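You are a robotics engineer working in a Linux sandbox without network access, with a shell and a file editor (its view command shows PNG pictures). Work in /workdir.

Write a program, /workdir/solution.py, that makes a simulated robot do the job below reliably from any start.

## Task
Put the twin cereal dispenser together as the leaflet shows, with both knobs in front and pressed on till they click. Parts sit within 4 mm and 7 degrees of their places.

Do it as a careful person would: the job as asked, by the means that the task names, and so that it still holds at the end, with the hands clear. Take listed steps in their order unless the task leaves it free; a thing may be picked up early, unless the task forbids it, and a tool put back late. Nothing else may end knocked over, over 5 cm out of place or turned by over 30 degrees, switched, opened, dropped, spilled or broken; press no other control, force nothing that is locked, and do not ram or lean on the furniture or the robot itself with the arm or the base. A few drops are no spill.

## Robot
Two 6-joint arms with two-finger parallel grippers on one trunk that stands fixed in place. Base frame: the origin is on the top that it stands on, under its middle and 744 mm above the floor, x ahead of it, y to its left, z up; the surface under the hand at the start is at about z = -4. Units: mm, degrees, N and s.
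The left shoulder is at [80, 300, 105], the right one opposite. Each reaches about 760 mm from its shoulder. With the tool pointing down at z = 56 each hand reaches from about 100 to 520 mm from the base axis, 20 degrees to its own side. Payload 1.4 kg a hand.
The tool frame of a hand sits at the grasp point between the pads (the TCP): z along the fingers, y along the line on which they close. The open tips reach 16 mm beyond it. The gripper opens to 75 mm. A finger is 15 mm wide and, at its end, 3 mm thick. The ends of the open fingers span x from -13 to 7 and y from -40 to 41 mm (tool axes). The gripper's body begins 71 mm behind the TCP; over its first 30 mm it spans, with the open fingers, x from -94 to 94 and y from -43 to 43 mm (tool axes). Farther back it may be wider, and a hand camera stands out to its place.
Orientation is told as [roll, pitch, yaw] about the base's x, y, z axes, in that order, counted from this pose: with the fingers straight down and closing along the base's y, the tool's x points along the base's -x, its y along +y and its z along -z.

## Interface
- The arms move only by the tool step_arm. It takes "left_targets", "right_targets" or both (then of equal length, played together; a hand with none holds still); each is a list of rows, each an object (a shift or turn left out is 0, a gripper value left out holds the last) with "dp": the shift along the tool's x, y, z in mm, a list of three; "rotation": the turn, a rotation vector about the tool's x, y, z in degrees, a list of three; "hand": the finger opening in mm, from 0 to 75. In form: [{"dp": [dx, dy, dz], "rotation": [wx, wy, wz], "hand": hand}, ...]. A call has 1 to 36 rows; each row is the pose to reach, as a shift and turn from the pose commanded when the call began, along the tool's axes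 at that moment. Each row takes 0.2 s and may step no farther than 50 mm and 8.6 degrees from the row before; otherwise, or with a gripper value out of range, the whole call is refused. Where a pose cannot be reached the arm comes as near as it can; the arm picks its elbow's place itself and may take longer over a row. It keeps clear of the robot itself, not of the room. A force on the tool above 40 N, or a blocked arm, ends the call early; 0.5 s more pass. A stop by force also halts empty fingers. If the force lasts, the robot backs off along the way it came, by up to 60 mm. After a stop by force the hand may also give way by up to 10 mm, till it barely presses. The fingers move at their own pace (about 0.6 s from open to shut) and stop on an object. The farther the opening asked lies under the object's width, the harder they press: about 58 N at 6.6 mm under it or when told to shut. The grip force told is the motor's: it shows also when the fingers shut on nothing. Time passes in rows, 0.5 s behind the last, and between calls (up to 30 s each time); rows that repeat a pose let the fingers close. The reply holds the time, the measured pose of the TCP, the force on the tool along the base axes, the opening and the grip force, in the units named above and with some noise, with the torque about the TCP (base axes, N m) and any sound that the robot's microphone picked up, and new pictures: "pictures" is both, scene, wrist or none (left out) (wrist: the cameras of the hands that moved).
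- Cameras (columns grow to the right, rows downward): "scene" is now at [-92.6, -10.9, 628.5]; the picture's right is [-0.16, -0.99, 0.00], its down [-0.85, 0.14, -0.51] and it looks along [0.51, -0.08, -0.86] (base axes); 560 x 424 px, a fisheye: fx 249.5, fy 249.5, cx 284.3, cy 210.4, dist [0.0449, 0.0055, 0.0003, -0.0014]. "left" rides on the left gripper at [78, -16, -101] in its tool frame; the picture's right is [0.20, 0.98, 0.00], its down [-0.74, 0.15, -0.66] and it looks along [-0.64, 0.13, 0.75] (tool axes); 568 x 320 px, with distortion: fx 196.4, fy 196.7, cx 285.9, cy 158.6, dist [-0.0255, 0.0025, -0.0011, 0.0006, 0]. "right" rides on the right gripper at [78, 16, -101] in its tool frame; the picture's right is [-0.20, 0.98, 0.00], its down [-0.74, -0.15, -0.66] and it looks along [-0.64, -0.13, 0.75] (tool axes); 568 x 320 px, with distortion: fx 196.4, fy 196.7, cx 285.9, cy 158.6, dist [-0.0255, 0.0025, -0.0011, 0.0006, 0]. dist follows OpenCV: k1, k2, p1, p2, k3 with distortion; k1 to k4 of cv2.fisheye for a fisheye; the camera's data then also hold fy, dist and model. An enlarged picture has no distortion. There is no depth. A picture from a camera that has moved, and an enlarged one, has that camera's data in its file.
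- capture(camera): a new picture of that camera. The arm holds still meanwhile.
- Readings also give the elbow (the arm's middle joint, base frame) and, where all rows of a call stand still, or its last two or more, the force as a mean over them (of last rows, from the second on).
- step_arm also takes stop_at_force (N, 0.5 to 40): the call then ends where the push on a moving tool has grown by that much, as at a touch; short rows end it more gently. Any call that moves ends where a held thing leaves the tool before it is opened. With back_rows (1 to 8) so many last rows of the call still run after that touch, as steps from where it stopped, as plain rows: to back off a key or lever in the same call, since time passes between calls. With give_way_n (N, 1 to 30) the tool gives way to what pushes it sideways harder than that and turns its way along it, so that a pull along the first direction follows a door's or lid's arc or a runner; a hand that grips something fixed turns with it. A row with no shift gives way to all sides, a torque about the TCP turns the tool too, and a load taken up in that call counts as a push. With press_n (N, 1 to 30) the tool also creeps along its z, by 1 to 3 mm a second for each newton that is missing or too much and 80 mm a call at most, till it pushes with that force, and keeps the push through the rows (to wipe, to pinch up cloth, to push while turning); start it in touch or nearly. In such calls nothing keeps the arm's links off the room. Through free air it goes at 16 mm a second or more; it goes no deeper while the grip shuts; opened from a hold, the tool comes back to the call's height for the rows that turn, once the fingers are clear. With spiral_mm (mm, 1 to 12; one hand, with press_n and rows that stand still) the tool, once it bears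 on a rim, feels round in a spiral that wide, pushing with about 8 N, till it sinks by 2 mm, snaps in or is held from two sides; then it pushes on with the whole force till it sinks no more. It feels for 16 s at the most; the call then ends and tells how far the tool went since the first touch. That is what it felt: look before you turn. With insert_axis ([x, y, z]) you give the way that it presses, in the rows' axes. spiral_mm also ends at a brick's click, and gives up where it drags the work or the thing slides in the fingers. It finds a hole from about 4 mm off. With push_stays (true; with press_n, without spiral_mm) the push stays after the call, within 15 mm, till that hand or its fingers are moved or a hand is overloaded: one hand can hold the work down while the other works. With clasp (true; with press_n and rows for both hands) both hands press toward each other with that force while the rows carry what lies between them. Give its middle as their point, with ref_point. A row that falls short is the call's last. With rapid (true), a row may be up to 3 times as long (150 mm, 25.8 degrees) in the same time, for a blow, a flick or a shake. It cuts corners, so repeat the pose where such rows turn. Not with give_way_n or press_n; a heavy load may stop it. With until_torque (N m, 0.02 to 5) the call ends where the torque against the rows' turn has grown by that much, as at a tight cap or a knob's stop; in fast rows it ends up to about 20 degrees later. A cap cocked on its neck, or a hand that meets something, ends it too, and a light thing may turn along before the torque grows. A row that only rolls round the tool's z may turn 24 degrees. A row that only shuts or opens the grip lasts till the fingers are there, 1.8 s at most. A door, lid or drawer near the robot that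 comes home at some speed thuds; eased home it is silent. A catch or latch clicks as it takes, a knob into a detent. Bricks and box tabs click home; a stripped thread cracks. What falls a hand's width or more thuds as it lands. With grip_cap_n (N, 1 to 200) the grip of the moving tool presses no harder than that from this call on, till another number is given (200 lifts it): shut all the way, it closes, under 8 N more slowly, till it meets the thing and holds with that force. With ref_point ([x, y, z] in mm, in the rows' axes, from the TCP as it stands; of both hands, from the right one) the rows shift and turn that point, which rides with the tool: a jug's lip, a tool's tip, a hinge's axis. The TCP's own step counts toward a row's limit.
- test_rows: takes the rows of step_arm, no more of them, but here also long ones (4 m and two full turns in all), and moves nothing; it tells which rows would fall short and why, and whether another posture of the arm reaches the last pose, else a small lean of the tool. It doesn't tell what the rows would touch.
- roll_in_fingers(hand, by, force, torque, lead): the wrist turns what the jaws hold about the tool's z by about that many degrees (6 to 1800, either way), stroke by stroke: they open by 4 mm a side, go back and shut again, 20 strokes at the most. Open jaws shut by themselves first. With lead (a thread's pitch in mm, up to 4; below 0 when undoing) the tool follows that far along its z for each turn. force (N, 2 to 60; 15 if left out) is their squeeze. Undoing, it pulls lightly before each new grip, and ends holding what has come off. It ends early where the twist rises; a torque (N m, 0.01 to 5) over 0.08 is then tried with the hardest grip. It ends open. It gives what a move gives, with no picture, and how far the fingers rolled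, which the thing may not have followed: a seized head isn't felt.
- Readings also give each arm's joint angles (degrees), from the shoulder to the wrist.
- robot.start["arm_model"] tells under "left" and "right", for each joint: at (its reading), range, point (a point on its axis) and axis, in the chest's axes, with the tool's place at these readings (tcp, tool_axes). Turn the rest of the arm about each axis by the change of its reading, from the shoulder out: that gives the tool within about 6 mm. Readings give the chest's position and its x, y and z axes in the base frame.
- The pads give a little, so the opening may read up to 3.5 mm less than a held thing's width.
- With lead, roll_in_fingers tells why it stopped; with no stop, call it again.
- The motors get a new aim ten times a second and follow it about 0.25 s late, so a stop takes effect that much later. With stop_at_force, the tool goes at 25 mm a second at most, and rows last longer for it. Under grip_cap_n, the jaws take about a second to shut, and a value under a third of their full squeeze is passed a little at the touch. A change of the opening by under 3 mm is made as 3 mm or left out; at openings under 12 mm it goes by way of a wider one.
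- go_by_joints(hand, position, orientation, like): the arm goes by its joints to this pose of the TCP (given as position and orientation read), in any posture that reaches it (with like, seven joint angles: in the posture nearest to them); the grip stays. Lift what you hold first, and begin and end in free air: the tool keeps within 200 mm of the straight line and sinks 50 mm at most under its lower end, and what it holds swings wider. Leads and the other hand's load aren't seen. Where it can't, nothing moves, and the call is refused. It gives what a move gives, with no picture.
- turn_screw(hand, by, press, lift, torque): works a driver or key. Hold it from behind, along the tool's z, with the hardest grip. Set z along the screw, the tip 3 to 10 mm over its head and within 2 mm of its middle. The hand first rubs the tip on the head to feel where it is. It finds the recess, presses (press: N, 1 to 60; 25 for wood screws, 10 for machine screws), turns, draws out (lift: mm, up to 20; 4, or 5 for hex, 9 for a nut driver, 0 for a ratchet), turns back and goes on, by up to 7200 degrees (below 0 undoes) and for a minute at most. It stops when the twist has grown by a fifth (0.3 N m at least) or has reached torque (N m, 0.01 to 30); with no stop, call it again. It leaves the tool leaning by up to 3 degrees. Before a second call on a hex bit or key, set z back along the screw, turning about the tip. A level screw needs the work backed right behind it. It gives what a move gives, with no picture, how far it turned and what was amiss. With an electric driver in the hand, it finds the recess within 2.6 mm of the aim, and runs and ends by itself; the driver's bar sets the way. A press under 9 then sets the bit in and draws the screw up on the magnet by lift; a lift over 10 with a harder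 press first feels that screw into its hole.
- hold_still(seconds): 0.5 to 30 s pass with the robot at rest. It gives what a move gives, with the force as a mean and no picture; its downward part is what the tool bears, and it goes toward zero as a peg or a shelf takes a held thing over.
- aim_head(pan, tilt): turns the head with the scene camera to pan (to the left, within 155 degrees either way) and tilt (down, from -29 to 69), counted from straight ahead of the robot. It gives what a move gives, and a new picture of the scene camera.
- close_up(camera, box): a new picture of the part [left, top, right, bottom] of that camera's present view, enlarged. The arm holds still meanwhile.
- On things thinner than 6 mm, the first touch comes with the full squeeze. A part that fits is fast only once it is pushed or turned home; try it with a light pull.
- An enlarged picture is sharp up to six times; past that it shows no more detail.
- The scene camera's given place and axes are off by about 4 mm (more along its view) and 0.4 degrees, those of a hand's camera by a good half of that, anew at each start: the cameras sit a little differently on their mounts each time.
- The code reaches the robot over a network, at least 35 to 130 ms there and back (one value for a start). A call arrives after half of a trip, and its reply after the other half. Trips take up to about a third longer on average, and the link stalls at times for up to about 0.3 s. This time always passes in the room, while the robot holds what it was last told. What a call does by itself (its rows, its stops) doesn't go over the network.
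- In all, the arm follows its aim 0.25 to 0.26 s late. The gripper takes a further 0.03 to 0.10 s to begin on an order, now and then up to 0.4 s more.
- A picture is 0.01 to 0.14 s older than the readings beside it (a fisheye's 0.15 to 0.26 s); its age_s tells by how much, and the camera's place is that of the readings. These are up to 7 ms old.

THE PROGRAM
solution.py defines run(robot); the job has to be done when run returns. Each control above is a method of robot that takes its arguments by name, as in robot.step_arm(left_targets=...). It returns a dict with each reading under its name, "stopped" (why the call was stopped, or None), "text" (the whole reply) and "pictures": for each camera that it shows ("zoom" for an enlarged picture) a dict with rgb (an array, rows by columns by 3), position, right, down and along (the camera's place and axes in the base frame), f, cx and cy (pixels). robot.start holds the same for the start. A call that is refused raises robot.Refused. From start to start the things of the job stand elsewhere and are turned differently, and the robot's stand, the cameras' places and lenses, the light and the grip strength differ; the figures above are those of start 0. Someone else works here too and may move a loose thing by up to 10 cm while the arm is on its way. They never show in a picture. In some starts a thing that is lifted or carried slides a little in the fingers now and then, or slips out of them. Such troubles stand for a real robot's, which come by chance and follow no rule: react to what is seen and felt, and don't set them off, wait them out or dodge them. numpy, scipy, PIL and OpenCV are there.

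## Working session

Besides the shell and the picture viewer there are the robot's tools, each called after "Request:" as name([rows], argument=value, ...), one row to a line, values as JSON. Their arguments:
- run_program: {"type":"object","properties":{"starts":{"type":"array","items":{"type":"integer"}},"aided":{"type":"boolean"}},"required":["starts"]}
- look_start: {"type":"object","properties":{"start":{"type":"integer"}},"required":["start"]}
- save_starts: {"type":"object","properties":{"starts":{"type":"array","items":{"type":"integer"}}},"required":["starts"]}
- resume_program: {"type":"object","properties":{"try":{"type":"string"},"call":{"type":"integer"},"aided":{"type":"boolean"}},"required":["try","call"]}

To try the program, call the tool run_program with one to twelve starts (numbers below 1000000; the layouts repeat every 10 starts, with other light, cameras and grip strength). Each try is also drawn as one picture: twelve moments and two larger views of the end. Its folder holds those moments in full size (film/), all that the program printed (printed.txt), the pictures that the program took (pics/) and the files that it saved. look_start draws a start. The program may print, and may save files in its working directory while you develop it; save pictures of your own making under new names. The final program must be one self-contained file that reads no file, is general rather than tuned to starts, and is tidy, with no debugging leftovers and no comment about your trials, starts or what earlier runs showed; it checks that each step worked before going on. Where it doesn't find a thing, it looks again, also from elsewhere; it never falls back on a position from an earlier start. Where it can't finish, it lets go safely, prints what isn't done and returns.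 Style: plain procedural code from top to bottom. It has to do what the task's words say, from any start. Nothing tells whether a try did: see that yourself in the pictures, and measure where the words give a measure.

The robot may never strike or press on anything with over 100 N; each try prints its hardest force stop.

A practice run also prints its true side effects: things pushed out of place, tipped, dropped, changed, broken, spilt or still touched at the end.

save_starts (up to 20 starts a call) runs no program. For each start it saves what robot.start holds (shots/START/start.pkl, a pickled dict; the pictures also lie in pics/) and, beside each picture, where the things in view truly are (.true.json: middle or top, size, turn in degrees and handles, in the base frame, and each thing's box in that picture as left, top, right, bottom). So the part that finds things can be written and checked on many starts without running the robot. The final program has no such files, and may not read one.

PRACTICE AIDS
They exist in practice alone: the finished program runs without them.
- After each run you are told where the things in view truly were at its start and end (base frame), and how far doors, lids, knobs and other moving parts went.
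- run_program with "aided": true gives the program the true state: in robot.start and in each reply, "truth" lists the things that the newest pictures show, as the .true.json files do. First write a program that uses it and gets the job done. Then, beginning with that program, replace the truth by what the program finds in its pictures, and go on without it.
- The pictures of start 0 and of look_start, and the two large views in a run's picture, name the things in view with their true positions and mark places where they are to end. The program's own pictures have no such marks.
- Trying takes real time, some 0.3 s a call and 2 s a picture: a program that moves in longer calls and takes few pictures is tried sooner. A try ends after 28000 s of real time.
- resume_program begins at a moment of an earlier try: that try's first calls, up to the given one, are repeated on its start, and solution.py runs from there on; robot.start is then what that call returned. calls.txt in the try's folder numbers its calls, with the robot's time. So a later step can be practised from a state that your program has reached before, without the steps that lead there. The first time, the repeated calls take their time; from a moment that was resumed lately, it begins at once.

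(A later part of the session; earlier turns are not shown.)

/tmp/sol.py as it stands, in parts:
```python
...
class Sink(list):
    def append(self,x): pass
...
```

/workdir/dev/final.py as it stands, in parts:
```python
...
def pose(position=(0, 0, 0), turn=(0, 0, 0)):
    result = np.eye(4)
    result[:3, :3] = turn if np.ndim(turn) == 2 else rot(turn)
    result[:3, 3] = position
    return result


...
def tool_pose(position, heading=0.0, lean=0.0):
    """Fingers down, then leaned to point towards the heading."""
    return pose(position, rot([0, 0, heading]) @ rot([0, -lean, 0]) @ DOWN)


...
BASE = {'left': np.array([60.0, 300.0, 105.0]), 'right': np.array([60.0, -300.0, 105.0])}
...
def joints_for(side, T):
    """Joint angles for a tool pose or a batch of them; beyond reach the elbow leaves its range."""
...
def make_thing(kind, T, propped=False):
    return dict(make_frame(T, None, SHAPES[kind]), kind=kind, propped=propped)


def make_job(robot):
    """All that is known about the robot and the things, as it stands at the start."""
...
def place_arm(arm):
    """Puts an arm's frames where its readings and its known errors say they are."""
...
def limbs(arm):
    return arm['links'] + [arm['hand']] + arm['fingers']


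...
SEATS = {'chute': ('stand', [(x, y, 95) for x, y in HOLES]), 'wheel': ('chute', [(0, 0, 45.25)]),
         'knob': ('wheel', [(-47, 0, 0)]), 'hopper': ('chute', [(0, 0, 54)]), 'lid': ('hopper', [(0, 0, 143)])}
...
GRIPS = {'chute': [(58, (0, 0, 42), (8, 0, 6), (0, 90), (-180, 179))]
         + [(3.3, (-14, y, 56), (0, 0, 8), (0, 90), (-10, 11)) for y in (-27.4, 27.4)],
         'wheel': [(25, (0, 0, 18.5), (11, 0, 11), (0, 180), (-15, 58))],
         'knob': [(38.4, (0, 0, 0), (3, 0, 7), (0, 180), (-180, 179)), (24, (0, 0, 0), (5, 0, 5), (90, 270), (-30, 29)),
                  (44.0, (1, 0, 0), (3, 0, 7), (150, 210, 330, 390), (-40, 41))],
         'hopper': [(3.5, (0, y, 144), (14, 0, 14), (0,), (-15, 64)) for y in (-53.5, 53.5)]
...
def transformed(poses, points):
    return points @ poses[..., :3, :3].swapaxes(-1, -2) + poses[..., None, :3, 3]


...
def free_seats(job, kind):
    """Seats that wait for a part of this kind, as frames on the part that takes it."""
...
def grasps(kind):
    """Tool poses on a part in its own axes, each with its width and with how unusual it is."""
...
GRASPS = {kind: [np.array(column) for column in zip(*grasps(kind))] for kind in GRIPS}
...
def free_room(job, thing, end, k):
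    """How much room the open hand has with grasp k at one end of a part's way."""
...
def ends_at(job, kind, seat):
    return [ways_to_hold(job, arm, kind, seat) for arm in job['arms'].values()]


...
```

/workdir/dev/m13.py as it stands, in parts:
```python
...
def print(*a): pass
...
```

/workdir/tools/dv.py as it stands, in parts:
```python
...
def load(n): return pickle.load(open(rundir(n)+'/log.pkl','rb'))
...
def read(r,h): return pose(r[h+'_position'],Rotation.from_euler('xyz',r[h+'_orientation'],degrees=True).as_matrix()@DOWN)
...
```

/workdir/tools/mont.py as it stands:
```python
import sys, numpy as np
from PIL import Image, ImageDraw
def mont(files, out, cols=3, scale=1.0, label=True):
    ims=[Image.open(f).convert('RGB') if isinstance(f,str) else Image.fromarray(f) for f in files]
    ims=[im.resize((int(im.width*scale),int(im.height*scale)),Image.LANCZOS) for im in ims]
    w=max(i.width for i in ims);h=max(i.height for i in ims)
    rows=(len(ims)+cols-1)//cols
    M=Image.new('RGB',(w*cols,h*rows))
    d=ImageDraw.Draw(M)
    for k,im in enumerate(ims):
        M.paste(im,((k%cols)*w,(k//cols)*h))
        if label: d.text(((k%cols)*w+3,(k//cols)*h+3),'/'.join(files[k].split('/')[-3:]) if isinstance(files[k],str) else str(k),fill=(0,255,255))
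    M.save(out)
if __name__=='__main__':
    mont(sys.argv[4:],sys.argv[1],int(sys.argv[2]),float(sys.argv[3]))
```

```bash
cd /workdir && grep -l "stand is not where" runs/*/printed.txt; ls dev tools; sed -n 1,255p src/j_job.py; sed -n 400,520p src/j_job.py
```

```text
runs/017_start110/printed.txt
runs/017_start129/printed.txt
runs/031_start147/printed.txt
runs/034_start306/printed.txt
runs/038_start701/printed.txt
runs/038_start707/printed.txt
runs/051_start905/printed.txt
dev:
armfit.py
armfit2.py
armfit3.py
body.pkl
bodyF.pkl
bundle.py
cands.pkl
cands2.pkl
cue.py
exp1.py
exp2.py
exp3.py
exp4.py
exphead.py
final.py
finger.py
hop.py
kin0.py
knobfits.pkl
knobviews.py
kp.py
m0.py
m1.py
m10.py
m11.py
m12.py
m13.py
m14.py
m2.py
m3.py
m4.py
m5.py
m6.py
m7.py
m8.py
m9.py
m_gap.py
models.py
p1.py
p2.py
shapefit.py
t1.py
t10.py
t11.py
t12.py
t13.py
t14.py
t15.py
t16.py
t17.py
t18.py
t19.py
t2.py
t20.py
t21.py
t22.py
t23.py
t24.py
t25.py
t26.py
t27.py
t28.py
t29.py
t3.py
t30.py
t31.py
t32.py
t33.py
t34.py
t35.py
t36.py
t37.py
t38.py
t39.py
t4.py
t40.py
t41.py
t42.py
t43.py
t44.py
t5.py
t6.py
t7.py
t8.py
t9.py
t_find.py
t_plan.py
views.pkl
wrap.py

tools:
chk.py
dv.py
ed.py
final.py
ld.py
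mk.sh
mont.py
n.sh

# ---------------------------------------------------------------- the job

# How far a part may be shifted and turned from where it is thought to be: in the hand, and in its seat.
HELD = {'chute': [2, 0.7, 3.5, 0.7, 2.5, 0.7], 'wheel': [2, 0.7, 3.5, 3, 2.5, 0.7], 'knob': [2, 0.7, 3.5, 3, 1.5, 0.4],
        'hopper': [3, 2, 3.5, 1.5, 2, 0.7], 'lid': [2, 0.7, 3.5, 0.7, 2.5, 2]}
SEATED = {'stand': [1, 1, 0, 0, 0, 0.5], 'chute': [0.8, 0.8, 0.4, 0.5, 0.5, 1.2],
          'wheel': [1.2, 0.5, 0.4, 10, 0.7, 0.7], 'knob': [2, 0.4, 0.4, 10, 1, 1],
          'hopper': [1, 1, 1, 1, 1, 1.5], 'lid': [1.5, 1.5, 1.5, 1.5, 1.5, 1.5]}
WELL_SEEN = {'chute': 0.38, 'wheel': 0.45, 'knob': 0.33, 'hopper': 0.45, 'lid': 0.47}
KNOB_PLACES = np.add(HOLES, [-49.8, 0])
NUDGES = ((0.0, 0), (0.0, 0), (-1.6, 0), (1.6, 0), (0, 1.5), (0, -1.5), (-3.2, 0), (3.2, 0))


def loose_parts(job, kind=None):
    return [thing for thing in job['things'] if not is_assembled(job, thing) and kind in (None, thing['kind'])]


def missing(job, kind):
    return 2 - sum(thing['kind'] == kind for thing in job['things'])


def forget(job, thing):
    job['things'] = [other for other in job['things'] if other is not thing]


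def distrust(job, thing):
    """Has a thing sought anew, with a bias against the place where it seemed to be."""
    thing['distrusted'] = True
    job['doubtful'].append(middle(thing))


def seek_stand(job):
    """Finds the stand; gives how far above the table it seems to be."""
    found = search(dict(job, things=loose_parts(job)), survey(job), 'scene', 'stand', 1, RESTS['stand'])
    if not found:
        raise Setback('the stand is not to be seen')
    job['stand'].update(found[0], T=pose([0, 0, -found[0]['T'][2, 3]]) @ found[0]['T'])
    return found[0]['T'][2, 3]


def seek_parts(job, name, views, tumbled=True):
    """Seeks the missing parts in a camera's views; after a drop, a hopper may lean, and others may lie on flat tops."""
    for kind in ('chute', 'wheel', 'hopper', 'lid', 'knob'):
        rests, levels = RESTS[kind][:None if tumbled else 1], (0,)
        if kind in job['dropped']:
            rests, levels = (rests + LEANING_HOPPER, levels) if kind == 'hopper' else (rests, levels + SHELVES)
        if missing(job, kind):
            job['things'] += search(job, views, name, kind, missing(job, kind), rests, levels)


def aim_head(job, pan, tilt):
    picture = call(job, 'aim_head', pan=pan, tilt=tilt)['pictures']['scene']
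    job['cameras']['scene'] = make_view(picture, make_frame(pose([0, 0, 8]) @ told_pose(picture)))
    return take_view(job, 'scene')


def fence_in(job):
    """Keeps the arms off the walls at the table's ends, and off what stands at its back."""
    T, near, right, left = table_outline(job, [aim_head(job, pan, 45) for pan in (-90, 90)])
    note('table', bearing(T[:, 0]), near, right, left)
    wall = make_shape([box((0, 1000), (-1500, 1500), (0, 1200))], 300)
    job['walls'] = [make_frame(np.eye(4), make_frame(T @ pose(turn=[0, 0, heading]) @ pose([distance, 0, 0])), wall)
                    for heading, distance in ((0, near + 670), (-90, -right - 10), (90, left - 10))]
    job['fixtures'] += job['walls']


def correct_walls(job, thing):
    """Sets the walls back by a little where a part seems to lie in them."""
    for wall, most in zip(job['walls'], (50, 25, 25)):
        depth = apply(inv(where(wall['parent'])) @ where(thing), thing['shape']['corners'])[:, 0].max()
        wall['T'] = pose([np.clip(depth, 0, most) if thing['likeness'] > CERTAIN or depth < 25 else 0, 0, 0])


def find_everything(job, pan):
    """Finds the stand and the parts from the head, and levels the head's camera on them."""
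    head, job['things'] = aim_head(job, pan, 55)['camera'], []
    head['T'] = pose([0, 0, -seek_stand(job)]) @ head['T']
    job['things'].append(job['stand'])
    seek_parts(job, 'scene', survey(job), False)
    free = [(head, [0, 0, 3, 0.4, 0.4, 0.4])] + [(thing, [4, 4, 0, 0, 0, 2]) for thing in job['things']]
    for _ in range(4):
        fit([thing['view'] for thing in job['things']], job['things'], free, everything(job), 0)
    seek_parts(job, 'scene', survey(job), False)


def is_still_there(job, thing):
    """Looks at a thing from the head, unless most of it is hidden from there."""
    wide = job['cameras']['scene']
    if len(visible_edges(wide, thing, everything(job))[0]) <= 0.35 * len(visible_edges(wide, thing)[0]):
        return True
    return best_fit(job, take_view(job, 'scene', extent(thing, 12)), thing, [thing['T']], 3, 5) > RECOGNISED


def check_stand(job):
    if not is_still_there(job, job['stand']):
        park_both(job)
        seek_stand(job)


def take_stock(job, kind, by_change):
    """Checks that all is where it was, and seeks what is not: a part of this kind also with the hands' cameras.

    By change, dropped parts are sought only where the head sees something new, or cannot look.
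    """
    park_both(job)
    for thing in loose_parts(job):
        if thing.get('distrusted') or not is_still_there(job, thing):
            forget(job, thing)
    check_stand(job)
    if len(job['things']) <= 2 * len(SEATS):
        job['unchanged'] = {lost: unchanged_since(job, view) for lost, view in job['dropped'].items() if by_change}
        seek_parts(job, 'scene', survey(job))
    for y, x in itertools.product((-330, -90, 150, 390, 600), (480, 260)):
        arm = job['arms']['left' if y > 0 else 'right']
        if missing(job, kind) and watch(job, arm, np.array([x, y, 0]), (280, 400), (50, 80)):
            seek_parts(job, arm['side'], [take_view(job, arm['side'])])
            park(job, arm)


def calibrate(job, arm):
    """Learns where the hand's camera sits and how far the arm is from its readings."""
    side, stand = arm['side'], job['stand']
    camera, front = job['cameras'][side]['camera'], apply(stand['T'], [-40, 0, 60])
    for rise in (47, 22):
        if not any(watch(job, arm, front, (350 - 7 * slack, 350 + 7 * slack), (rise - slack, rise + slack))
                   for slack in (7, 16, 26)):
            raise Setback(f'the {side} hand cannot look at the stand')
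        view = take_view(job, side, apply(arm['hand']['T'], box((-20, 8), (-55, 55), (-25, 20))))
        fit([view], arm['fingers'], [(camera, [2.5, 2.5, 3.5, 0.15, 0.15, 0.15])], arm['fingers'], 120)
        view = take_view(job, side)
        if not sum(measure(job, [view], [(stand, np.zeros(6))], tries, 0.38) for tries in (300, 400)):
            raise Setback('the stand is not where it was')


def get_ready(job):
    """Raises the hands, finds the things and tunes both arms to what the head sees."""
    fence_in(job)
    for arm in job['arms'].values():
        move_to(job, arm, tool_pose(arm['hand']['T'][:3, 3] + [0, 0, 110], 0, 30), 15)
    for pan in (10, 0, 20, 5):
        try:
            park_both(job)
            find_everything(job, pan)
            vs_truth(job)
            for arm in job['arms'].values():
                calibrate(job, arm)
                park(job, arm)
            return
        except Setback as setback:
            note('SETBACK', setback)
            print(f'Looking again: {setback}.')
    raise Failure('the stand could not be made out')


def look_at_part(job, arm, thing, from_afar):
    """Measures a loose part from the hand; once the head has found it there twice, a poor fit close by will do."""
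    kind, views = thing['kind'], [take_view(job, arm['side'], extent(thing, 14))]
    if from_afar and 'dist' not in views[0]:
        views.append(take_view(job, arm['side']))
    for slack in (0, 5, 10) if from_afar else (0,):
        enough = WELL_SEEN[kind] if slack or thing['width'] == GRIPS[kind][0][0] else min(WELL_SEEN.values())
        if measure(job, views, [(thing, on_table(thing, 3 + slack, 5))], 90 + 30 * slack, enough, slack):
            return
    confirmed = any(norm(middle(thing) - point) < 10 for point in job['doubtful'])
    if not (confirmed and measure(job, views, [(thing, on_table(thing, 3, 5))], 0, 0.6 * WELL_SEEN[kind])):
        raise Setback(f'a {kind} is not where it was')


def has_hold_of(arm, thing):
    return max(thing['width'] - 5, 1.2) < arm['gap'] < thing['width'] + 3


def grip(job, arm, thing, grasp):
    """Takes the open fingers round the part, looking on the way, and shuts them."""
    for start, end in ((STAND_OFF, 25), (25, 0), (12, 0), (12, 0)):
        look_at_part(job, arm, thing, start == STAND_OFF)
        tool = where(thing) @ grasp
        if norm(offset(tool, arm['hand']['T'])[:3]) < 2:
            break
        glide(job, arm, *(backed_off(tool, way, thing, thing['width']) for way in (start, end)), 3 if end else 1.3)
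    set_gap(job, arm, 0)
    if not has_hold_of(arm, thing):
        raise Setback(f"the fingers did not get hold of the {thing['kind']}")
    arm['load'], thing['propped'] = thing, False
    thing.update(parent=arm['hand'], T=inv(moved(grasp, offset(tool, arm['hand']['T']) * [1, 0, 1, 0, 1, 0])))


def look_at_load(job, arm):
    thing = arm['load']
    view = take_view(job, arm['side'], extent(thing, 10))
    if not any(measure(job, [view], [(thing, doubt * np.array(HELD[thing['kind']]))]) for doubt in (1, 2.5)):
        raise Setback(f"the {thing['kind']} is not to be seen in the hand")


def draw_back(job, arm, distance):
    """Lifts the held part, or draws it to the front if it is a knob up at its shaft."""
    T = where(arm['load'])
    way = -T[:3, 0] if arm['load']['kind'] == 'knob' and T[2, 3] > SHELVES[1] + 21 else np.eye(3)[2]
    move_to(job, arm, pose(distance * way) @ arm['hand']['T'])


def pick(job, plan):
    """Goes to a part, grips and lifts it, and sees how it lies in the hand."""
    arm, thing = plan['arm'], plan['thing']
    grasp, width, _ = (column[plan['grasp']] for column in GRASPS[thing['kind']])
    thing.update(T=plan['origin'], grasp=plan['grasp'], width=width)
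    travel(job, arm, plan['postures'][1], width + 17)
    try:
        grip(job, arm, thing, grasp)
    except Setback:
        if not arm['adrift']:
            distrust(job, thing)
        set_gap(job, arm, width + 17)
        move_to(job, arm, backed_off(arm['hand']['T'], 30, thing, width))
        raise
    draw_back(job, arm, LIFT)
    look_at_load(job, arm)


def cameras_on(job, arm, seat):
    """Brings a free hand's camera to bear on a seat, if it can; gives the cameras that look at it."""
    watching = any(watch(job, arm, where(seat)[:3, 3], (240, far), (0, 35), squint)
                   for squint in (0, 30, 40, 45) for far in (360, 480))
    note('watching', watching, arm['posture'].round())
    return ['scene', arm['side']] if watching else ['scene']


def views_of_seat(job, thing, seat, cameras):
    mouth = apply(off_seat(thing['kind'], seat, SEAT_DEPTH[thing['kind']]), box(*[(-55, 55)] * 3))
    return [take_view(job, name, np.vstack([mouth, extent(thing, 6)])) for name in cameras]


def holders_of(seat):
    return [(holder, SEATED[holder['kind']]) for holder in lineage(seat['parent'])]


def fit_alone(job, views, thing, spread):
    """Fits a part by itself, where large things cannot outweigh it; keeps the result if it is clearly better."""
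    fits = []
    for tries, handicap in ((0, 0), (150, 0.01)):
        found, _ = fit(views, [thing], [(thing, spread)], everything(job), tries)
        fits.append((found[0] - handicap, thing['T']))
    thing['T'] = max(fits, key=lambda result: result[0])[1]


def look_at_seat(job, thing, seat, cameras):
    """Measures a held part and what it is to sit on; gives how it lies to its seat, whose roll follows a round part."""
    views, spread = views_of_seat(job, thing, seat, cameras), np.array(HELD[thing['kind']])
    if not any(measure(job, views, [(thing, doubt * spread)] + holders_of(seat)) for doubt in (1, 2.5)):
        raise Setback(f"the {thing['kind']} is not to be seen at its seat")
    fit_alone(job, views, thing, 2 * spread)
    if not any(likeness(job, view, holder) > RECOGNISED for holder in lineage(seat['parent']) for view in views):
        raise Setback('the dispenser is not where it was')
    if thing['kind'] in ROUND:
        if way_out:
            shove(job, thing, *way_out)
        raise Setback(f'a {kind} lay so that no hand could take it')
    note('plan', kind, plan['arm']['side'], plan['merit'], np.degrees(np.arccos(-GRASPS[kind][0][plan['grasp']][2, 2])), thing['T'][:2, 3].round(), where(plan['seat'])[:3, 3].round())
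    job['tried'].append(plan['postures'][0])
    job['before'] = view_without(job, loose_parts(job, kind))
    pick(job, plan)
    if plan['seat']['parent']:
        place(job, plan)
    else:
        put_down(job, plan['arm'], plan['seat']['T'])


def free_hand(job, arm):
    """Puts down what the hand still holds; if that has slipped out, draws the hand away from it."""
    thing = arm['load']
    if thing is None:
        return
    if has_hold_of(arm, thing):
        if clearances(job, arm, arm['posture'], arm['gap']).min() < 3:
            draw_back(job, arm, SEAT_DEPTH[thing['kind']] + 10)
        check_stand(job)
        put_down(job, arm, spot_for_load(job, arm))
        forget(job, thing)
        return
    attach(thing, None)
    arm['load'], away = None, backed_off(arm['hand']['T'], 30, thing, thing['width'])
    job['dropped'][thing['kind']] = job['before']
    seats = [seat for seat in free_seats(job, thing['kind']) if norm(offset(where(seat), thing['T'])[:2]) < 25]
    if not seats:
        forget(job, thing)
    if clearances(job, arm, joints_for(arm['side'], away), 12, thing).min() > 10:
        set_gap(job, arm, arm['gap'] + 12)
        move_to(job, arm, away)
    for seat in seats:
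        park_both(job)
        check_seat(job, thing, seat, cameras_on(job, arm, seat))


def assemble(job, kind):
    """Seats both parts of a kind, beginning anew after a setback."""
    job['tried'] = []
    for _ in range(18):
        try:
            for arm in job['arms'].values():
                free_hand(job, arm)
            checkpoint(job, kind)
            if free_seats(job, kind):
                install(job, kind)
        except (Setback, job['robot'].Refused) as setback:
            note('SETBACK', setback)
            print(f'Trying again: {setback}.')
            call(job, 'hold_still', seconds=2)
        if not free_seats(job, kind):
            return
    raise Failure(f'a {kind} could not be seated')


def run(robot):
    job = make_job(robot)
    to_do = list(SEATS)
    try:
        get_ready(job)
        while to_do:
            assemble(job, to_do[0])
            to_do.pop(0)
    except (Failure, Setback, robot.Refused) as trouble:
        note('SETBACK final', trouble)
        print(f"Not done: the {'s, '.join(to_do)}s, as {trouble}.")
    for step, arm in itertools.product((free_hand, park), job['arms'].values()):
        try:
            step(job, arm)
        except (Setback, robot.Refused) as trouble:
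            print(f"The {arm['side']} hand is not clear: {trouble}.")
```

```bash
cd /workdir && cat src/e_arm.py; awk '{print $0}' runs/051_start905/calls.txt | cut -c1-150 | sed -n '820,860p'
```

```text
# ---------------------------------------------------------------- the arms

BASE = {'left': np.array([60.0, 300.0, 105.0]), 'right': np.array([60.0, -300.0, 105.0])}
OTHER = {'left': 'right', 'right': 'left'}
JOINT_AXES = (2, 1, 1, 1, 0, 2)
LINKS = np.array([[20, 0, 0], [0, 0, 264], [-60, 0, 245], [0, 0, 74], [0, 0, 0], [44, 0, 166.4]])
LIMITS = np.array([[-140, 140], [-88, 118], [14, 175], [-88, 88], [-88, 88], [-118, 118]], float)
MASSES = np.triu(np.ones((6, 7))) * [0, 0, 1.2, 1.0, 0, 0.5, 0.5]


def link_poses(side, angles):
    """Poses of the six links, each at its joint, and of the tool; angles may be a batch."""
    angles = np.radians(angles)
    T, poses = pose(BASE[side]), []
    for k, axis in enumerate(JOINT_AXES):
        i, j = (axis + 1) % 3, (axis + 2) % 3
        turn = np.tile(np.eye(4), angles.shape[:-1] + (1, 1))
        turn[..., i, i] = turn[..., j, j] = np.cos(angles[..., k])
        turn[..., j, i], turn[..., i, j] = np.sin(angles[..., k]), -np.sin(angles[..., k])
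        poses.append(T @ turn)
        T = poses[-1] @ pose(LINKS[k])
    return np.stack(poses + [T], axis=-3)


def forward(side, angles):
    return link_poses(side, angles)[..., 6, :, :]


def joint_axes(links):
    return np.stack([links[..., k, :3, axis] for k, axis in enumerate(JOINT_AXES)], axis=-2)


def joints_for(side, T):
    """Joint angles for a tool pose or a batch of them; beyond reach the elbow leaves its range."""
    R = T[..., :3, :3]
    wrist = T[..., :3, 3] - R @ LINKS[5] - BASE[side]
    heading = np.arctan2(wrist[..., 1], wrist[..., 0])
    c, s = np.cos(heading)[..., None], np.sin(heading)[..., None]
    ahead, aside = c * R[..., 0, :] + s * R[..., 1, :], c * R[..., 1, :] - s * R[..., 0, :]
    pitch = np.arctan2(ahead[..., 2], R[..., 2, 2]) % (2 * np.pi)
    out = norm(wrist[..., :2], axis=-1) - LINKS[0, 0] - LINKS[3, 2] * np.sin(pitch)
    up = wrist[..., 2] - LINKS[3, 2] * np.cos(pitch)
    upper, fore = norm(LINKS[1]), norm(LINKS[2])
    bend = np.arccos(np.clip((out ** 2 + up ** 2 - upper ** 2 - fore ** 2) / (2 * upper * fore), -1, 1))
    shoulder = np.arctan2(out, up) - np.arctan2(fore * np.sin(bend), upper + fore * np.cos(bend))
    elbow = bend - np.arctan2(LINKS[2, 0], LINKS[2, 2])
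    return np.degrees(np.stack([heading, shoulder, elbow, pitch - shoulder - elbow,
                                -np.arcsin(np.clip(aside[..., 2], -1, 1)),
                                np.arctan2(aside[..., 0], aside[..., 1])], axis=-1))


def joint_room(angles):
    """Degrees left to the nearest joint limit; a straight elbow and a wrist over the base count as limits."""
    room = np.minimum(angles - LIMITS[:, 0], LIMITS[:, 1] - angles).min(-1)
    pitches = np.radians(np.cumsum(angles[..., 1:4], axis=-1))
    wrist_ahead = LINKS[0, 0] + np.sin(pitches) @ LINKS[1:4, 2] + np.cos(pitches) @ LINKS[1:4, 0]
    return np.min([room, (angles[..., 2] - 22) / 3, (wrist_ahead - 50) / 3], axis=0)


def joint_errors(side, errors, angles):
    """How far the joints truly are from these motor angles, through their zeros and the weight on them."""
    links = link_poses(side, angles)
    origins = links[..., :3, 3]
    levers = MASSES @ origins - MASSES.sum(1)[:, None] * origins[..., :6, :]
    moments = np.cross(levers, joint_axes(links))[..., 2] / [1, 1000, 600, 150, 80, 30]
    return errors[3:9] + errors[9:15] * moments


def true_pose(side, errors, angles):
    """The tool's pose for motor angles, given errors of base, joint zeros, joint flex and tool."""
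    return pose(errors[:3]) @ moved(forward(side, angles + joint_errors(side, errors, angles)), errors[15:])


def motor_angles(arm, postures):
    """What the motors read when the arm truly has these postures."""
    side, errors = arm['side'], arm['errors']
    joints = joints_for(side, pose(-errors[:3]) @ forward(side, postures) @ inv(pose(errors[15:18], errors[18:])))
    return joints - joint_errors(side, errors, joints - joint_errors(side, errors, joints))


def motor_room(arm, postures):
    """Degrees that the motors have left at these postures; none where these stand for a pose beyond reach."""
    return np.where(postures[..., 2] > LIMITS[2, 0], joint_room(motor_angles(arm, postures)), -np.inf)


def finger_shape(sign):
    levels = [box(xs, ys, (z,)) for xs, ys, z in (
        ((-6.1, 5.4), (0, 2.8), 14.5), ((-26.8, 6.8), (0, 6.45), -12.6), ((-53, 6.8), (2.1, 18.7), -42),
        ((-94, 8), (3, 29), -60), ((-94, 8), (3, 29), -73))]
    bodies = [np.vstack(part) * [1, sign, 1] for part in (levels[:2], levels[1:3], levels[2:])]
    return dict(make_shape(bodies, 2), grown=1.0)


def palm_shape(side):
    camera = box((-11, 11), (-13, 13), (-11, 11)) @ rot([0, 40, 0]) + [88, -18 if side == 'left' else 18, -108]
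    bodies = [np.vstack([camera, [-15, 0, -120]]), box((-95, 10), (-49, 49), (-96, -72)),
              box((-95, -74), (-17, 17), (-121, -96)), np.vstack([ring(32, -96, 8), ring(32, -205, 8)]) - [44, 0, 0]]
    return dict(make_shape(bodies, 6, clear=(0,)), grown=3.0)


def link_shapes():
    motor = np.vstack([ring(34, -36, 12), ring(34, 36, 12)])[:, [0, 2, 1]]
    bodies = [[np.vstack([ring(38, -105, 12), ring(38, -30, 12)]), motor + LINKS[0]],
              [np.vstack([motor, motor + LINKS[1]])],
              [box((-90, 33), (-40, 40), (-33, 33)), box((-90, -30), (-35, 35), (0, 275))],
              [box((-32, 32), (-35, 35), (-30, 60)), box((-110, -20), (-33, 33), (40, 110))]]
    return [dict(make_shape(link, 10), grown=8.0) for link in bodies]
820 1060.9 s capture
821 1066.7 s step_arm
822 1066.8 s capture
823 1069.4 s step_arm
824 1072.2 s step_arm
825 1072.3 s capture
826 1075.1 s step_arm
827 1075.1 s capture
828 1076.5 s step_arm
829 1078.5 s step_arm
830 1078.5 s capture
831 1081.3 s step_arm
832 1081.4 s capture
833 1083.5 s step_arm
834 1086.1 s step_arm
835 1088.3 s step_arm
836 1089.0 s step_arm
837 1090.2 s step_arm
838 1092.6 s step_arm
839 1098.2 s step_arm
840 1098.2 s close_up
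841 1098.3 s close_up
842 1098.5 s close_up
843 1107.9 s test_rows
844 1108.0 s test_rows
845 1108.0 s capture
846 1113.6 s step_arm
847 1113.7 s capture
848 1116.0 s step_arm
849 1116.1 s capture
850 1118.8 s step_arm
851 1118.9 s capture
852 1120.2 s step_arm
853 1122.2 s step_arm
854 1122.2 s capture
855 1125.5 s step_arm
856 1125.6 s capture
857 1128.0 s step_arm
858 1130.6 s step_arm
859 1132.8 s step_arm
860 1133.6 s step_arm
```

```bash
cd /workdir && cat tools/ld.py; cat dev/t44.py | head -40; sed -n '/^def make_job/,/^def /p;/^def make_arm/,/^def /p;/^def refusals/,/^def /p;/^def tool_pose/,/^def /p' src/*.py; grep -h "dispenser stand" runs/0{17_start110,17_start129,31_start147,34_start306,38_start701,38_start707}/* -I | cut -c1-130 | head -20; ls runs/038_start701
```

```text
import pickle,sys,glob
sys.path.insert(0,'/workdir/tools')
from mont import mont
def load(n):
    d=glob.glob(f'/workdir/runs/{int(n):03d}_*')[0]
    return pickle.load(open(d+'/log.pkl','rb'))
__name__='x';exec(open('dev/t43.py').read())
def view_at(job,L,run,n):
    for m,c,k,r,a in L['log'][:n]:
        for h,arm in job['arms'].items():
            if h+'_finger_gap' in r: arm['gap']=r[h+'_finger_gap']
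    for h,arm in job['arms'].items(): arm.update(angles=a[h]['angles'],errors=a[h]['errors']);place_arm(arm)
    return make_view(picfile(pic_of(run,n)),job['cameras'][k['camera']]['camera']),k['camera'],[t['centre'] for t in r.get('truth',[]) if t['name']=='cereal hopper']
def green(C): return (C[:,1]+4)/(C[:,[0,2]].max(1)+4)
if len(sys.argv)<2:
 for d in sorted(glob.glob('runs/043*')+glob.glob('runs/031*')):
    run=(int(d[5:8]),int(d[14:]));L=load(run);job=mkjob(L);notes=open(d+'/notes.txt').read().splitlines();last=[]
    for l in notes:
        w=l.replace('[',' ').replace(']',' ').split()
        if 'CHECKPOINT' in l: last=[]
        if 'best_fit hopper' in l: last.append((int(w[0]),float(w[4]),np.array(w[5:8],float)))
        if 'plan hopper' in l:
            n=int(w[0]);p=np.array(w[7:9],float);f=next((f for f in L['fits'] if f['n']>n),None)
            c=[x for x in last if norm(x[2][:2]-p)<1.6]
            if not c or not f: continue
            restore(job,f['before']);th=min(loose_parts(job,'hopper'),key=lambda t:norm(t['T'][:2,3]-p))
            v,cam,tr=view_at(job,L,run,c[-1][0]);A,B=band_cols(job,v,th)
            real=any(norm(apply(th['T'],[0,0,75])-t)<25 for t in tr)
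            b=band_shown(v,th)
            if not real or b<.99: print(run[1],c[-1][0],'REAL' if real else 'fake',c[-1][1],'t%d'%np.degrees(np.arccos(np.clip(th['T'][2,2],-1,1))),'%.2f'%b,end='; ')
def tool_pose(position, heading=0.0, lean=0.0):
    """Fingers down, then leaned to point towards the heading."""
    return pose(position, rot([0, 0, heading]) @ rot([0, -lean, 0]) @ DOWN)


def bearing(vector):
def make_arm(side):
    hand = make_frame(np.eye(4), None, palm_shape(side))
    return {'side': side, 'hand': hand, 'fingers': [make_frame(np.eye(4), hand, finger_shape(s)) for s in (1, -1)],
            'links': [make_frame(np.eye(4), None, shape) for shape in link_shapes()],
            'errors': np.zeros(len(ERROR_SPREAD)), 'doubt': np.diag(ERROR_SPREAD ** 2), 'looked_at': np.zeros(6),
            'sag': np.zeros(6), 'adrift': True, 'load': None}


def make_thing(kind, T, propped=False):
def make_job(robot):
    """All that is known about the robot and the things, as it stands at the start."""
    trunk = box((-100, 45), (-45, 45), (0, 700))
    plates = [box((18, 100), (y - 108, y + 108), (0, 5)) for _, y, _ in BASE.values()]
    job = {'robot': robot, 'arms': {side: make_arm(side) for side in BASE},
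           'stand': make_thing('stand', np.eye(4)), 'things': [], 'walls': [],
           'fixtures': [make_frame(np.eye(4), None, make_shape([body], 50)) for body in [trunk] + plates],
           'cameras': {}, 'heard': '', 'tried': [], 'doubtful': [], 'before': None, 'dropped': {}, 'unchanged': {},
           'dice': np.random.default_rng(1)}
    take_readings(job, robot.start)
    for name, picture in robot.start['pictures'].items():
        camera = make_frame(told_pose(picture))
        if name in BASE:
            attach(camera, job['arms'][name]['hand'])
        job['cameras'][name] = make_view(picture, camera)
    for arm in job['arms'].values():
        spread, reading = hand_spread(arm), np.diag([1, 1, 1, 0, 0, 0]) / TIP_ERROR ** 2
        learn_errors(arm, np.linalg.inv(np.linalg.inv(spread @ spread.T) + reading))
        arm['command'] = arm['angles']
    return job


def place_arm(arm):
def refusals_at(job, end, k):
    if k not in end['refusals']:
        end['refusals'][k] = refusals(job, end['arm'], end['postures'][k])
    return end['refusals'][k]


def starts_at(job, kind, T):
def refusals(job, arm, postures):
    """How many poses on and next to the ways from the first posture to the others lie too near the robot's body."""
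    postures = np.vstack([postures, (postures[0] + postures[1:]) / 2])
    tools = forward(arm['side'], motor_angles(arm, postures) + arm['sag'])
    if transformed(tools, arm['hand']['shape']['corners'])[..., 0].min() > 180:
        return 0
    goals = joints_for(arm['side'], np.array([pose(shift) @ T for T in tools for shift in LEEWAY]))
    commands = np.vstack([np.linspace(arm['command'], goals[0], 7)[1:], goals])
    try:
        reply = call(job, 'test_rows', **{arm['side'] + '_targets': rows_for(arm, commands)})
    except job['robot'].Refused:
        return len(goals)
    return sum(row > 6 for row in short_rows(reply))


def shy_away(job, arm):
calls.txt
film
film.png
pics
printed.txt
solution.pygrep: runs/017_start110/film: Is a directory
grep: runs/017_start110/pics: Is a directory
grep: runs/017_start129/film: Is a directory
grep: runs/017_start129/pics: Is a directory
grep: runs/031_start147/film: Is a directory
grep: runs/031_start147/pics: Is a directory
grep: runs/034_start306/film: Is a directory
grep: runs/034_start306/pics: Is a directory
grep: runs/038_start701/film: Is a directory
grep: runs/038_start701/pics: Is a directory
grep: runs/038_start707/film: Is a directory
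grep: runs/038_start707/pics: Is a directory
```

```bash
cd /workdir && cat tools/dv.py | head -60; sed -n '/^def make_thing/,/^def /p;/^def park(/,/^def /p;/^PARK/p' src/*.py; grep -n "PARK" src/*.py | head
```

```text
import pickle,sys,glob,json,time
sys.path.insert(0,'/workdir/tools')
from mont import mont
from PIL import Image
for f in sorted(glob.glob('/workdir/src/*.py')): exec(compile(open(f).read(),f,'exec'))
np.set_printoptions(precision=2,suppress=True,linewidth=200,floatmode='fixed',sign=' ')
def rundir(n): return glob.glob("/workdir/runs/"+("%03d_start%d"%n if isinstance(n,tuple) else f"{int(n):03d}_*"))[0]
def load(n): return pickle.load(open(rundir(n)+'/log.pkl','rb'))
def picfile(f):
    c=json.load(open(f[:-4]+'.json'));c['rgb']=np.array(Image.open(f).convert('RGB'));return c
def draw(view,frames,blockers=(),s=1.0,gamma=.8,crop=None):
    im=cv2.resize(np.asarray(view['rgb']),None,fx=s,fy=s,interpolation=cv2.INTER_CUBIC)
    im=(255*(im/255)**gamma).astype(np.uint8)
    allp=[]
    for fr in frames:
        P,px,n,o=visible_edges(view,fr,blockers)
        for p,oo in zip(px,o):
            q=(p+.5)*s-.5;allp.append(q)
            cv2.circle(im,(int(round(q[0]*16)),int(round(q[1]*16))),14,(0,255,255) if oo else (255,0,255),-1,cv2.LINE_AA,4)
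    if crop and allp:
        c=((np.min(allp,0)+np.max(allp,0))/2).astype(int);x0=max(0,c[0]-crop[0]//2);y0=max(0,c[1]-crop[1]//2)
        im=im[y0:y0+crop[1],x0:x0+crop[0]]
    return im
def read(r,h): return pose(r[h+'_position'],Rotation.from_euler('xyz',r[h+'_orientation'],degrees=True).as_matrix()@DOWN)
def plot(series,W=500,H=330,lines=True):
    im=np.full((H,W,3),255,np.uint8);A=np.vstack([np.c_[x,y] for x,y in series]);lo,hi=A.min(0),A.max(0)+1e-6
    cols=[(255,0,0),(0,150,0),(0,0,255),(200,120,0),(150,0,150),(0,150,150)]
    for k,(x,y) in enumerate(series):
        P=((np.c_[x,y]-lo)/(hi-lo)*[W-20,40-H]+[10,H-20]).astype(np.int32)
        if lines: cv2.polylines(im,[P],False,cols[k%6],1,cv2.LINE_AA)
        for p in P: cv2.circle(im,tuple(int(v) for v in p),2,cols[k%6],-1)
    cv2.putText(im,f'x {lo[0]:.1f}..{hi[0]:.1f} y {lo[1]:.1f}..{hi[1]:.1f}',(20,H-4),0,.45,(0,0,0))
    return im
import types,re
_w=open('/workdir/dev/wrap.py').read();exec(_w[_w.index('def snap'):_w.index('def checkpoint')])
def mkjob(L): return make_job(types.SimpleNamespace(start=L['start']))
def unpack(job,f,when='after'):
    restore(job,f[when])
    return [make_view(dict(v,rgb=cv2.imdecode(v['jpg'],1)),job['cameras'][v['cam']]['camera']) for v in f['views']]
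def showfits(run,ns,out='v/a.png',cols=2,s=1.4,when='after',gamma=.6,raw=False):
    L=load(run);job=mkjob(L);ims=[]
    for n in ns:
        f=[f for f in L['fits'] if f['n']==n][-1]
        for v in unpack(job,f,when): ims.append(draw(v,[] if raw else job['things'],everything(job),s=s*(.8 if v['size'][1]>400 else 1),gamma=gamma))
    mont(ims,out,cols)
def wrapped(a,p=360.): return (a+p/2)%p-p/2
def pic_of(run,n):
    """picture file of call n"""
    rows=[l.split() for l in open(rundir(run)+'/calls.txt')]
    k=sum(r[-1] in('close_up','capture','aim_head') for r in rows if r and r[0].isdigit() and int(r[0])<=n)
    fs=sorted((f for f in glob.glob(rundir(run)+'/pics/*.png') if '/000_' not in f),key=lambda f:int(f.split('/')[-1].split('_')[0]))
    return fs[k-1]
def make_thing(kind, T, propped=False):
    return dict(make_frame(T, None, SHAPES[kind]), kind=kind, propped=propped)


def make_job(robot):
def park(job, arm):
    """Takes an arm up and out of the head's view of the table."""
    goal = joints_for(arm['side'], tool_pose([280, BASE[arm['side']][1], 440], 0, 82))
    if norm(goal - arm['posture']) > 8:
        travel(job, arm, goal)


def park_both(job):
```

```bash
cd /workdir && cat > dev/t45.py <<'E'
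exec(open('tools/dv.py').read())
start=pickle.load(open(sorted(glob.glob('shots/*/start.pkl'))[0],'rb'))
def refusals(job,arm,postures): return 0
def scene(x,y,turn,upto):
    job=make_job(types.SimpleNamespace(start=start))
    for arm in job['arms'].values():
        arm['angles']=joints_for(arm['side'],tool_pose([280,BASE[arm['side']][1],440],0,82));place_arm(arm)
    job['stand']['T']=pose([x,y,0],[0,0,turn]);job['things']=[job['stand']]
    for kind in SEATS:
        if kind==upto: break
        for seat in free_seats(job,kind):
            job['things'].append(dict(make_thing(kind,seat['T']),parent=seat['parent']))
    return job
def best(job,kind):
    out=[]
    for seat in free_seats(job,kind):
        th=make_thing(kind,np.eye(4));b=(-99,0,'-')
        for end in ends_at(job,kind,seat):
            for k in np.argsort(-end['merit']):
                if end['merit'][k]<=b[0]: break
                if free_room(job,th,end,k)>3.5: b=(end['merit'][k],k,end['arm']['side'][0]);break
        out.append(b)
    return out
if __name__=='__main__':
  for kind in sys.argv[1:]:
    print(kind,'rows y, cols x',list(range(280,521,30)))
    for y in (-50,0,50,100,150,200,280):
        print('%4d'%y,' | '.join(' '.join('%3d'%min(b[0] for b in best(scene(x,y,t,kind),kind)) for t in (-14,0,14)) for x in range(280,521,30)))
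E
python3 dev/t45.py chute wheel knob hopper lid
```

```text
chute rows y, cols x [280, 310, 340, 370, 400, 430, 460, 490, 520]
 -50  12  13  13 |  13  13  13 |  13  13  13 |  13  13  13 |  13  13  13 |  13  13  13 |  12  12  12 |  11  11  11 |  11  10  11
   0  13  13  13 |  13  13  13 |  13  13  13 |  13  13  13 |  13  13  13 |  12  13  12 |  12  13  12 |  12  12  12 |  11  11  11
  50  13  13  12 |  13  13  13 |  13  13  13 |  13  13  13 |  13  13  13 |  13  13  13 |  12  12  12 |  11  11  11 |  11  10  11
 100  13  13  13 |  13  13  13 |  13  13  13 |  13  13  13 |  13  13  12 |  13  13  12 |  13  12  11 |  12  11  10 |  12  11   9
 150  13  13  13 |  13  13  13 |  13  13  13 |  13  13  13 |  13  13  13 |  13  13  13 |  13  13  12 |  13  12  11 |  13  12  10
 200  13  13  13 |  13  13  13 |  13  13  13 |  13  13  13 |  13  13  13 |  13  13  13 |  13  13  13 |  13  13  12 |  13  12  11
 280  13  13  13 |  13  13  13 |  13  13  13 |  13  13  13 |  13  13  13 |  13  13  13 |  13  13  13 |  13  13  13 |  13  13  12
wheel rows y, cols x [280, 310, 340, 370, 400, 430, 460, 490, 520]
 -50  10  12  12 |  11  12  13 |  12  12  13 |  12  12  13 |  12  12  12 |  12  11  12 |  11  11  11 |  10  10  10 |  10   9  10
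   0  12  12  12 |  12  12  12 |  12  13  12 |  11  13  11 |  11  13  11 |  11  12  11 |  11  12  11 |  10  11  10 |  10  10  10
  50  12  12  10 |  13  12  11 |  13  12  12 |  13  12  12 |  12  12  12 |  12  11  12 |  11  11  11 |  10  10  10 |  10   9  10
 100  13  12  11 |  13  12  12 |  13  12  12 |  13  12  11 |  13  12  11 |  13  12  10 |  12  11  10 |  12  10   9 |  11  10   9
 150  13  12  11 |  13  13  12 |  13  13  12 |  13  13  12 |  13  13  12 |  13  13  12 |  13  12  11 |  13  12  10 |  12  11   9
 200  13  13  12 |  13  13  12 |  13  13  13 |  13  13  13 |  13  13  13 |  13  13  12 |  13  13  12 |  13  12  11 |  12  12  10
 280  13  13  13 |  13  13  13 |  13  13  13 |  13  13  13 |  13  13  13 |  13  13  13 |  13  13  13 |  13  13  12 |  12  13  12
knob rows y, cols x [280, 310, 340, 370, 400, 430, 460, 490, 520]
 -50  13   8   3 |  13  12  13 |  13  13  13 |  13  13  13 |  13  13  13 |  13  13  13 |  13  13  13 |  13  13  13 |  13  13  13
   0   0  12   0 |  13  13  13 |  13  13  13 |  13  13  13 |  13  13  13 |  13  13  13 |  13  13  13 |  13  13  13 |  13  13  13
  50   3   8  13 |  13  12  13 |  13  13  13 |  13  13  13 |  13  13  13 |  13  13  13 |  13  13  13 |  13  13  13 |  13  13  13
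 100  13  10  12 |  13  12  13 |  13  13  13 |  13  13  13 |  13  13  13 |  13  13  13 |  13  13  13 |  13  13  13 |  13  13  13
 150  13  12   5 |  13  13  12 |  13  13  13 |  13  13  13 |  13  13  13 |  13  13  13 |  13  13  13 |  13  13  13 |  13  13  13
 200  11  11   8 |  13  13  13 |  13  13  13 |  13  13  13 |  13  13  13 |  13  13  13 |  13  13  13 |  13  13  13 |  13  13  13
 280  11  11  11 |  13  12  12 |  13  13  13 |  13  13  13 |  13  13  13 |  13  13  13 |  13  13  13 |  13  13  13 |  13  13  13
hopper rows y, cols x [280, 310, 340, 370, 400, 430, 460, 490, 520]
 -50  11   3  12 |  11  10  12 |  11  12  13 |  11  12  13 |  12  12  13 |  12  12  12 |  12  11  12 |  11  11  11 |  11  10  11
   0  11   6  11 |  12  11  12 |  12  12  12 |  12  13  12 |  12  13  12 |  11  13  11 |  12  12  12 |  11  12  11 |  11  11  11
  50  12   3  11 |  12  10  11 |  13  12  11 |  13  12  11 |  13  12  12 |  12  12  12 |  12  11  12 |  11  11  11 |  11  10  11
 100  12   4   8 |  13  11   8 |  13  12  10 |  13  12  12 |  13  13  12 |  13  12  11 |  13  12  11 |  12  12  11 |  11  11   7
 150  13   7 -99 |  13  12   7 |  13  13  11 |  13  13  11 |  13  13  12 |  13  13  12 |  13  13  12 |  13  12  11 |  12  12  11
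 200  13  11   9 |  13  12  10 |  13  13  11 |  13  13  12 |  13  13  13 |  13  13  13 |  13  13  13 |  13  13  12 |  13  12  11
 280  12  13   9 |  13  13  12 |  13  13  13 |  13  13  13 |  13  13  13 |  13  13  13 |  13  13  13 |  13  13  13 |  13  13  12
lid rows y, cols x [280, 310, 340, 370, 400, 430, 460, 490, 520]
 -50  11  12  13 |  12  12  13 |  12  12  13 |  12  12  13 |  12  12  12 |  11  12  12 |   8  11  11 | -99   6   4 | -99 -99 -99
   0  12  12  12 |  12  13  12 |  12  13  12 |  12  13  12 |  12  13  12 |  12  12  12 |  11  12  11 |   7  11   7 | -99   6 -99
  50  13  12  11 |  13  12  12 |  13  12  12 |  13  12  12 |  12  12  12 |  12  12  11 |  11  11   8 |   4   6 -99 | -99 -99 -99
 100  12  12  11 |  12  13  12 |  13  13  12 |  13  13  12 |  13  12  12 |  12  12  11 |  12  12   9 |  11   9 -99 |   3 -99 -99
 150  12  12  11 |  13  12  12 |  13  12  12 |  13  13  13 |  13  13  12 |  13  13  12 |  12  12  11 |  11  12  10 |  10   8 -99
 200  12  11   8 |  13  12  12 |  13  13  13 |  13  13  13 |  13  13  13 |  13  13  13 |  13  12  12 |  12  12  12 |  11  11   9
 280  10  10   7 |  12  12  12 |  13  12  13 |  13  13  13 |  13  13  13 |  13  13  13 |  13  13  13 |  12  12  12 |  11  12  12
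```

```bash
cd /workdir && cat > dev/t46.py <<'E'
__name__='x';exec(open('dev/t45.py').read())
for heads in ((0,-30,30),(0,-30,30,-50,50),(0,-30,30,-45,45,-60,60)):
    GRIPS['lid']=[(25.6,(0,0,27),(7,0,7),heads,(-15,58))]
    G=[np.array(c) for c in zip(*grasps('lid'))]
    arm=scene(400,0,0,'lid')['arms']['left']
    low=transformed(G[0],np.vstack([l['shape']['corners'] for l in limbs(arm)[4:]]))[...,2].min(1)
    GRASPS['lid']=[c[low>3.5] for c in G]
    print(heads,'max lean',np.degrees(np.arccos(-GRASPS['lid'][0][:,2,2])).max(),list(range(430,521,15)))
    for y in (-50,0,50,100,150,200,280):
        print('%4d'%y,' | '.join(' '.join('%3d'%min(b[0] for b in best(scene(x,y,t,'lid'),'lid')) for t in (-14,0,14)) for x in range(430,521,15)))
    print(best(scene(464,90,13,'lid'),'lid'))
E
python3 dev/t46.py; grep -c test_rows runs/051_start905/calls.txt; sed -n '/^def short_rows/,/^def /p' src/*.py
```

```text
(0, -30, 30) max lean 54.99999999999999 [430, 445, 460, 475, 490, 505, 520]
 -50  10  12  12 |   7  10  10 | -99   8   7 | -99 -99 -99 | -99 -99 -99 | -99 -99 -99 | -99 -99 -99
   0  12  12  12 |  11  12  11 |   9  12   9 |   6  11   6 | -99   8 -99 | -99   4 -99 | -99 -99 -99
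  50  12  12  10 |  10  10   7 |   7   8 -99 | -99 -99 -99 | -99 -99 -99 | -99 -99 -99 | -99 -99 -99
 100  12  12  10 |  12  12   7 |  12  10   3 |  10   8 -99 |   7 -99 -99 | -99 -99 -99 | -99 -99 -99
 150  13  13  12 |  12  12  12 |  12  12  11 |  12  12   9 |  11  10   6 |   9   7 -99 |   6 -99 -99
 200  13  13  13 |  13  13  12 |  13  12  12 |  12  12  12 |  12  12  11 |  12  11   9 |  10   8   4
 280  13  13  13 |  13  13  13 |  13  13  13 |  12  13  12 |  12  12  12 |  12  12  12 |  10  12  10
[(np.float64(13.168565379146456), np.int64(55), 'l'), (-99, 0, '-')]
(0, -30, 30, -50, 50) max lean 54.99999999999999 [430, 445, 460, 475, 490, 505, 520]
 -50  10  12  12 |   7  10  12 | -99   8  10 | -99 -99   8 | -99 -99 -99 | -99 -99 -99 | -99 -99 -99
   0  12  12  12 |  11  12  11 |   9  12   9 |   6  11   6 | -99   8 -99 | -99   4 -99 | -99 -99 -99
  50  12  12  10 |  10  10   7 |   7   8 -99 |   5 -99 -99 | -99 -99 -99 | -99 -99 -99 | -99 -99 -99
 100  12  12  12 |  12  12  10 |  12  10   8 |  10   8 -99 |   7 -99 -99 | -99 -99 -99 | -99 -99 -99
 150  13  13  12 |  12  12  12 |  12  12  12 |  12  12   9 |  11  10   6 |   9   7 -99 |   6 -99 -99
 200  13  13  13 |  13  13  12 |  13  12  12 |  12  12  12 |  12  12  11 |  12  11   9 |  10   8   4
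 280  13  13  13 |  13  13  13 |  13  13  13 |  12  13  12 |  12  12  12 |  12  12  12 |  10  12  10
[(np.float64(13.168565379146456), np.int64(55), 'l'), (np.float64(5.573066128271737), np.int64(115), 'l')]
(0, -30, 30, -45, 45, -60, 60) max lean 54.99999999999999 [430, 445, 460, 475, 490, 505, 520]
 -50  10  12  12 |   7  10  12 | -99   8  10 | -99 -99   7 | -99 -99 -99 | -99 -99 -99 | -99 -99 -99
   0  12  12  12 |  11  12  11 |   9  12   9 |   6  11   6 | -99   8 -99 | -99   4 -99 | -99 -99 -99
  50  12  12  10 |  10  10   7 |   7   8 -99 |   5 -99 -99 | -99 -99 -99 | -99 -99 -99 | -99 -99 -99
 100  12  12  12 |  12  12  10 |  12  10   8 |  10   8 -99 |   7 -99 -99 | -99 -99 -99 | -99 -99 -99
 150  13  13  12 |  12  12  12 |  12  12  12 |  12  12  10 |  11  10   7 |   9   7 -99 |   6 -99 -99
 200  13  13  13 |  13  13  12 |  13  12  12 |  12  12  12 |  12  12  11 |  12  11   9 |  10   8   4
 280  13  13  13 |  13  13  13 |  13  13  13 |  12  13  12 |  12  12  12 |  12  12  12 |  10  12  10
[(np.float64(13.168565379146456), np.int64(55), 'l'), (np.float64(5.717580335700929), np.int64(115), 'l')]
179
def short_rows(reply):
    """Numbers of the rows that, as a reply tells, fall short."""
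    listed = re.search(r'row ([\d, ]+) \(row', reply['text'])
    return [int(number) for number in listed[1].split(',')] if listed else []


def refusals(job, arm, postures):
```

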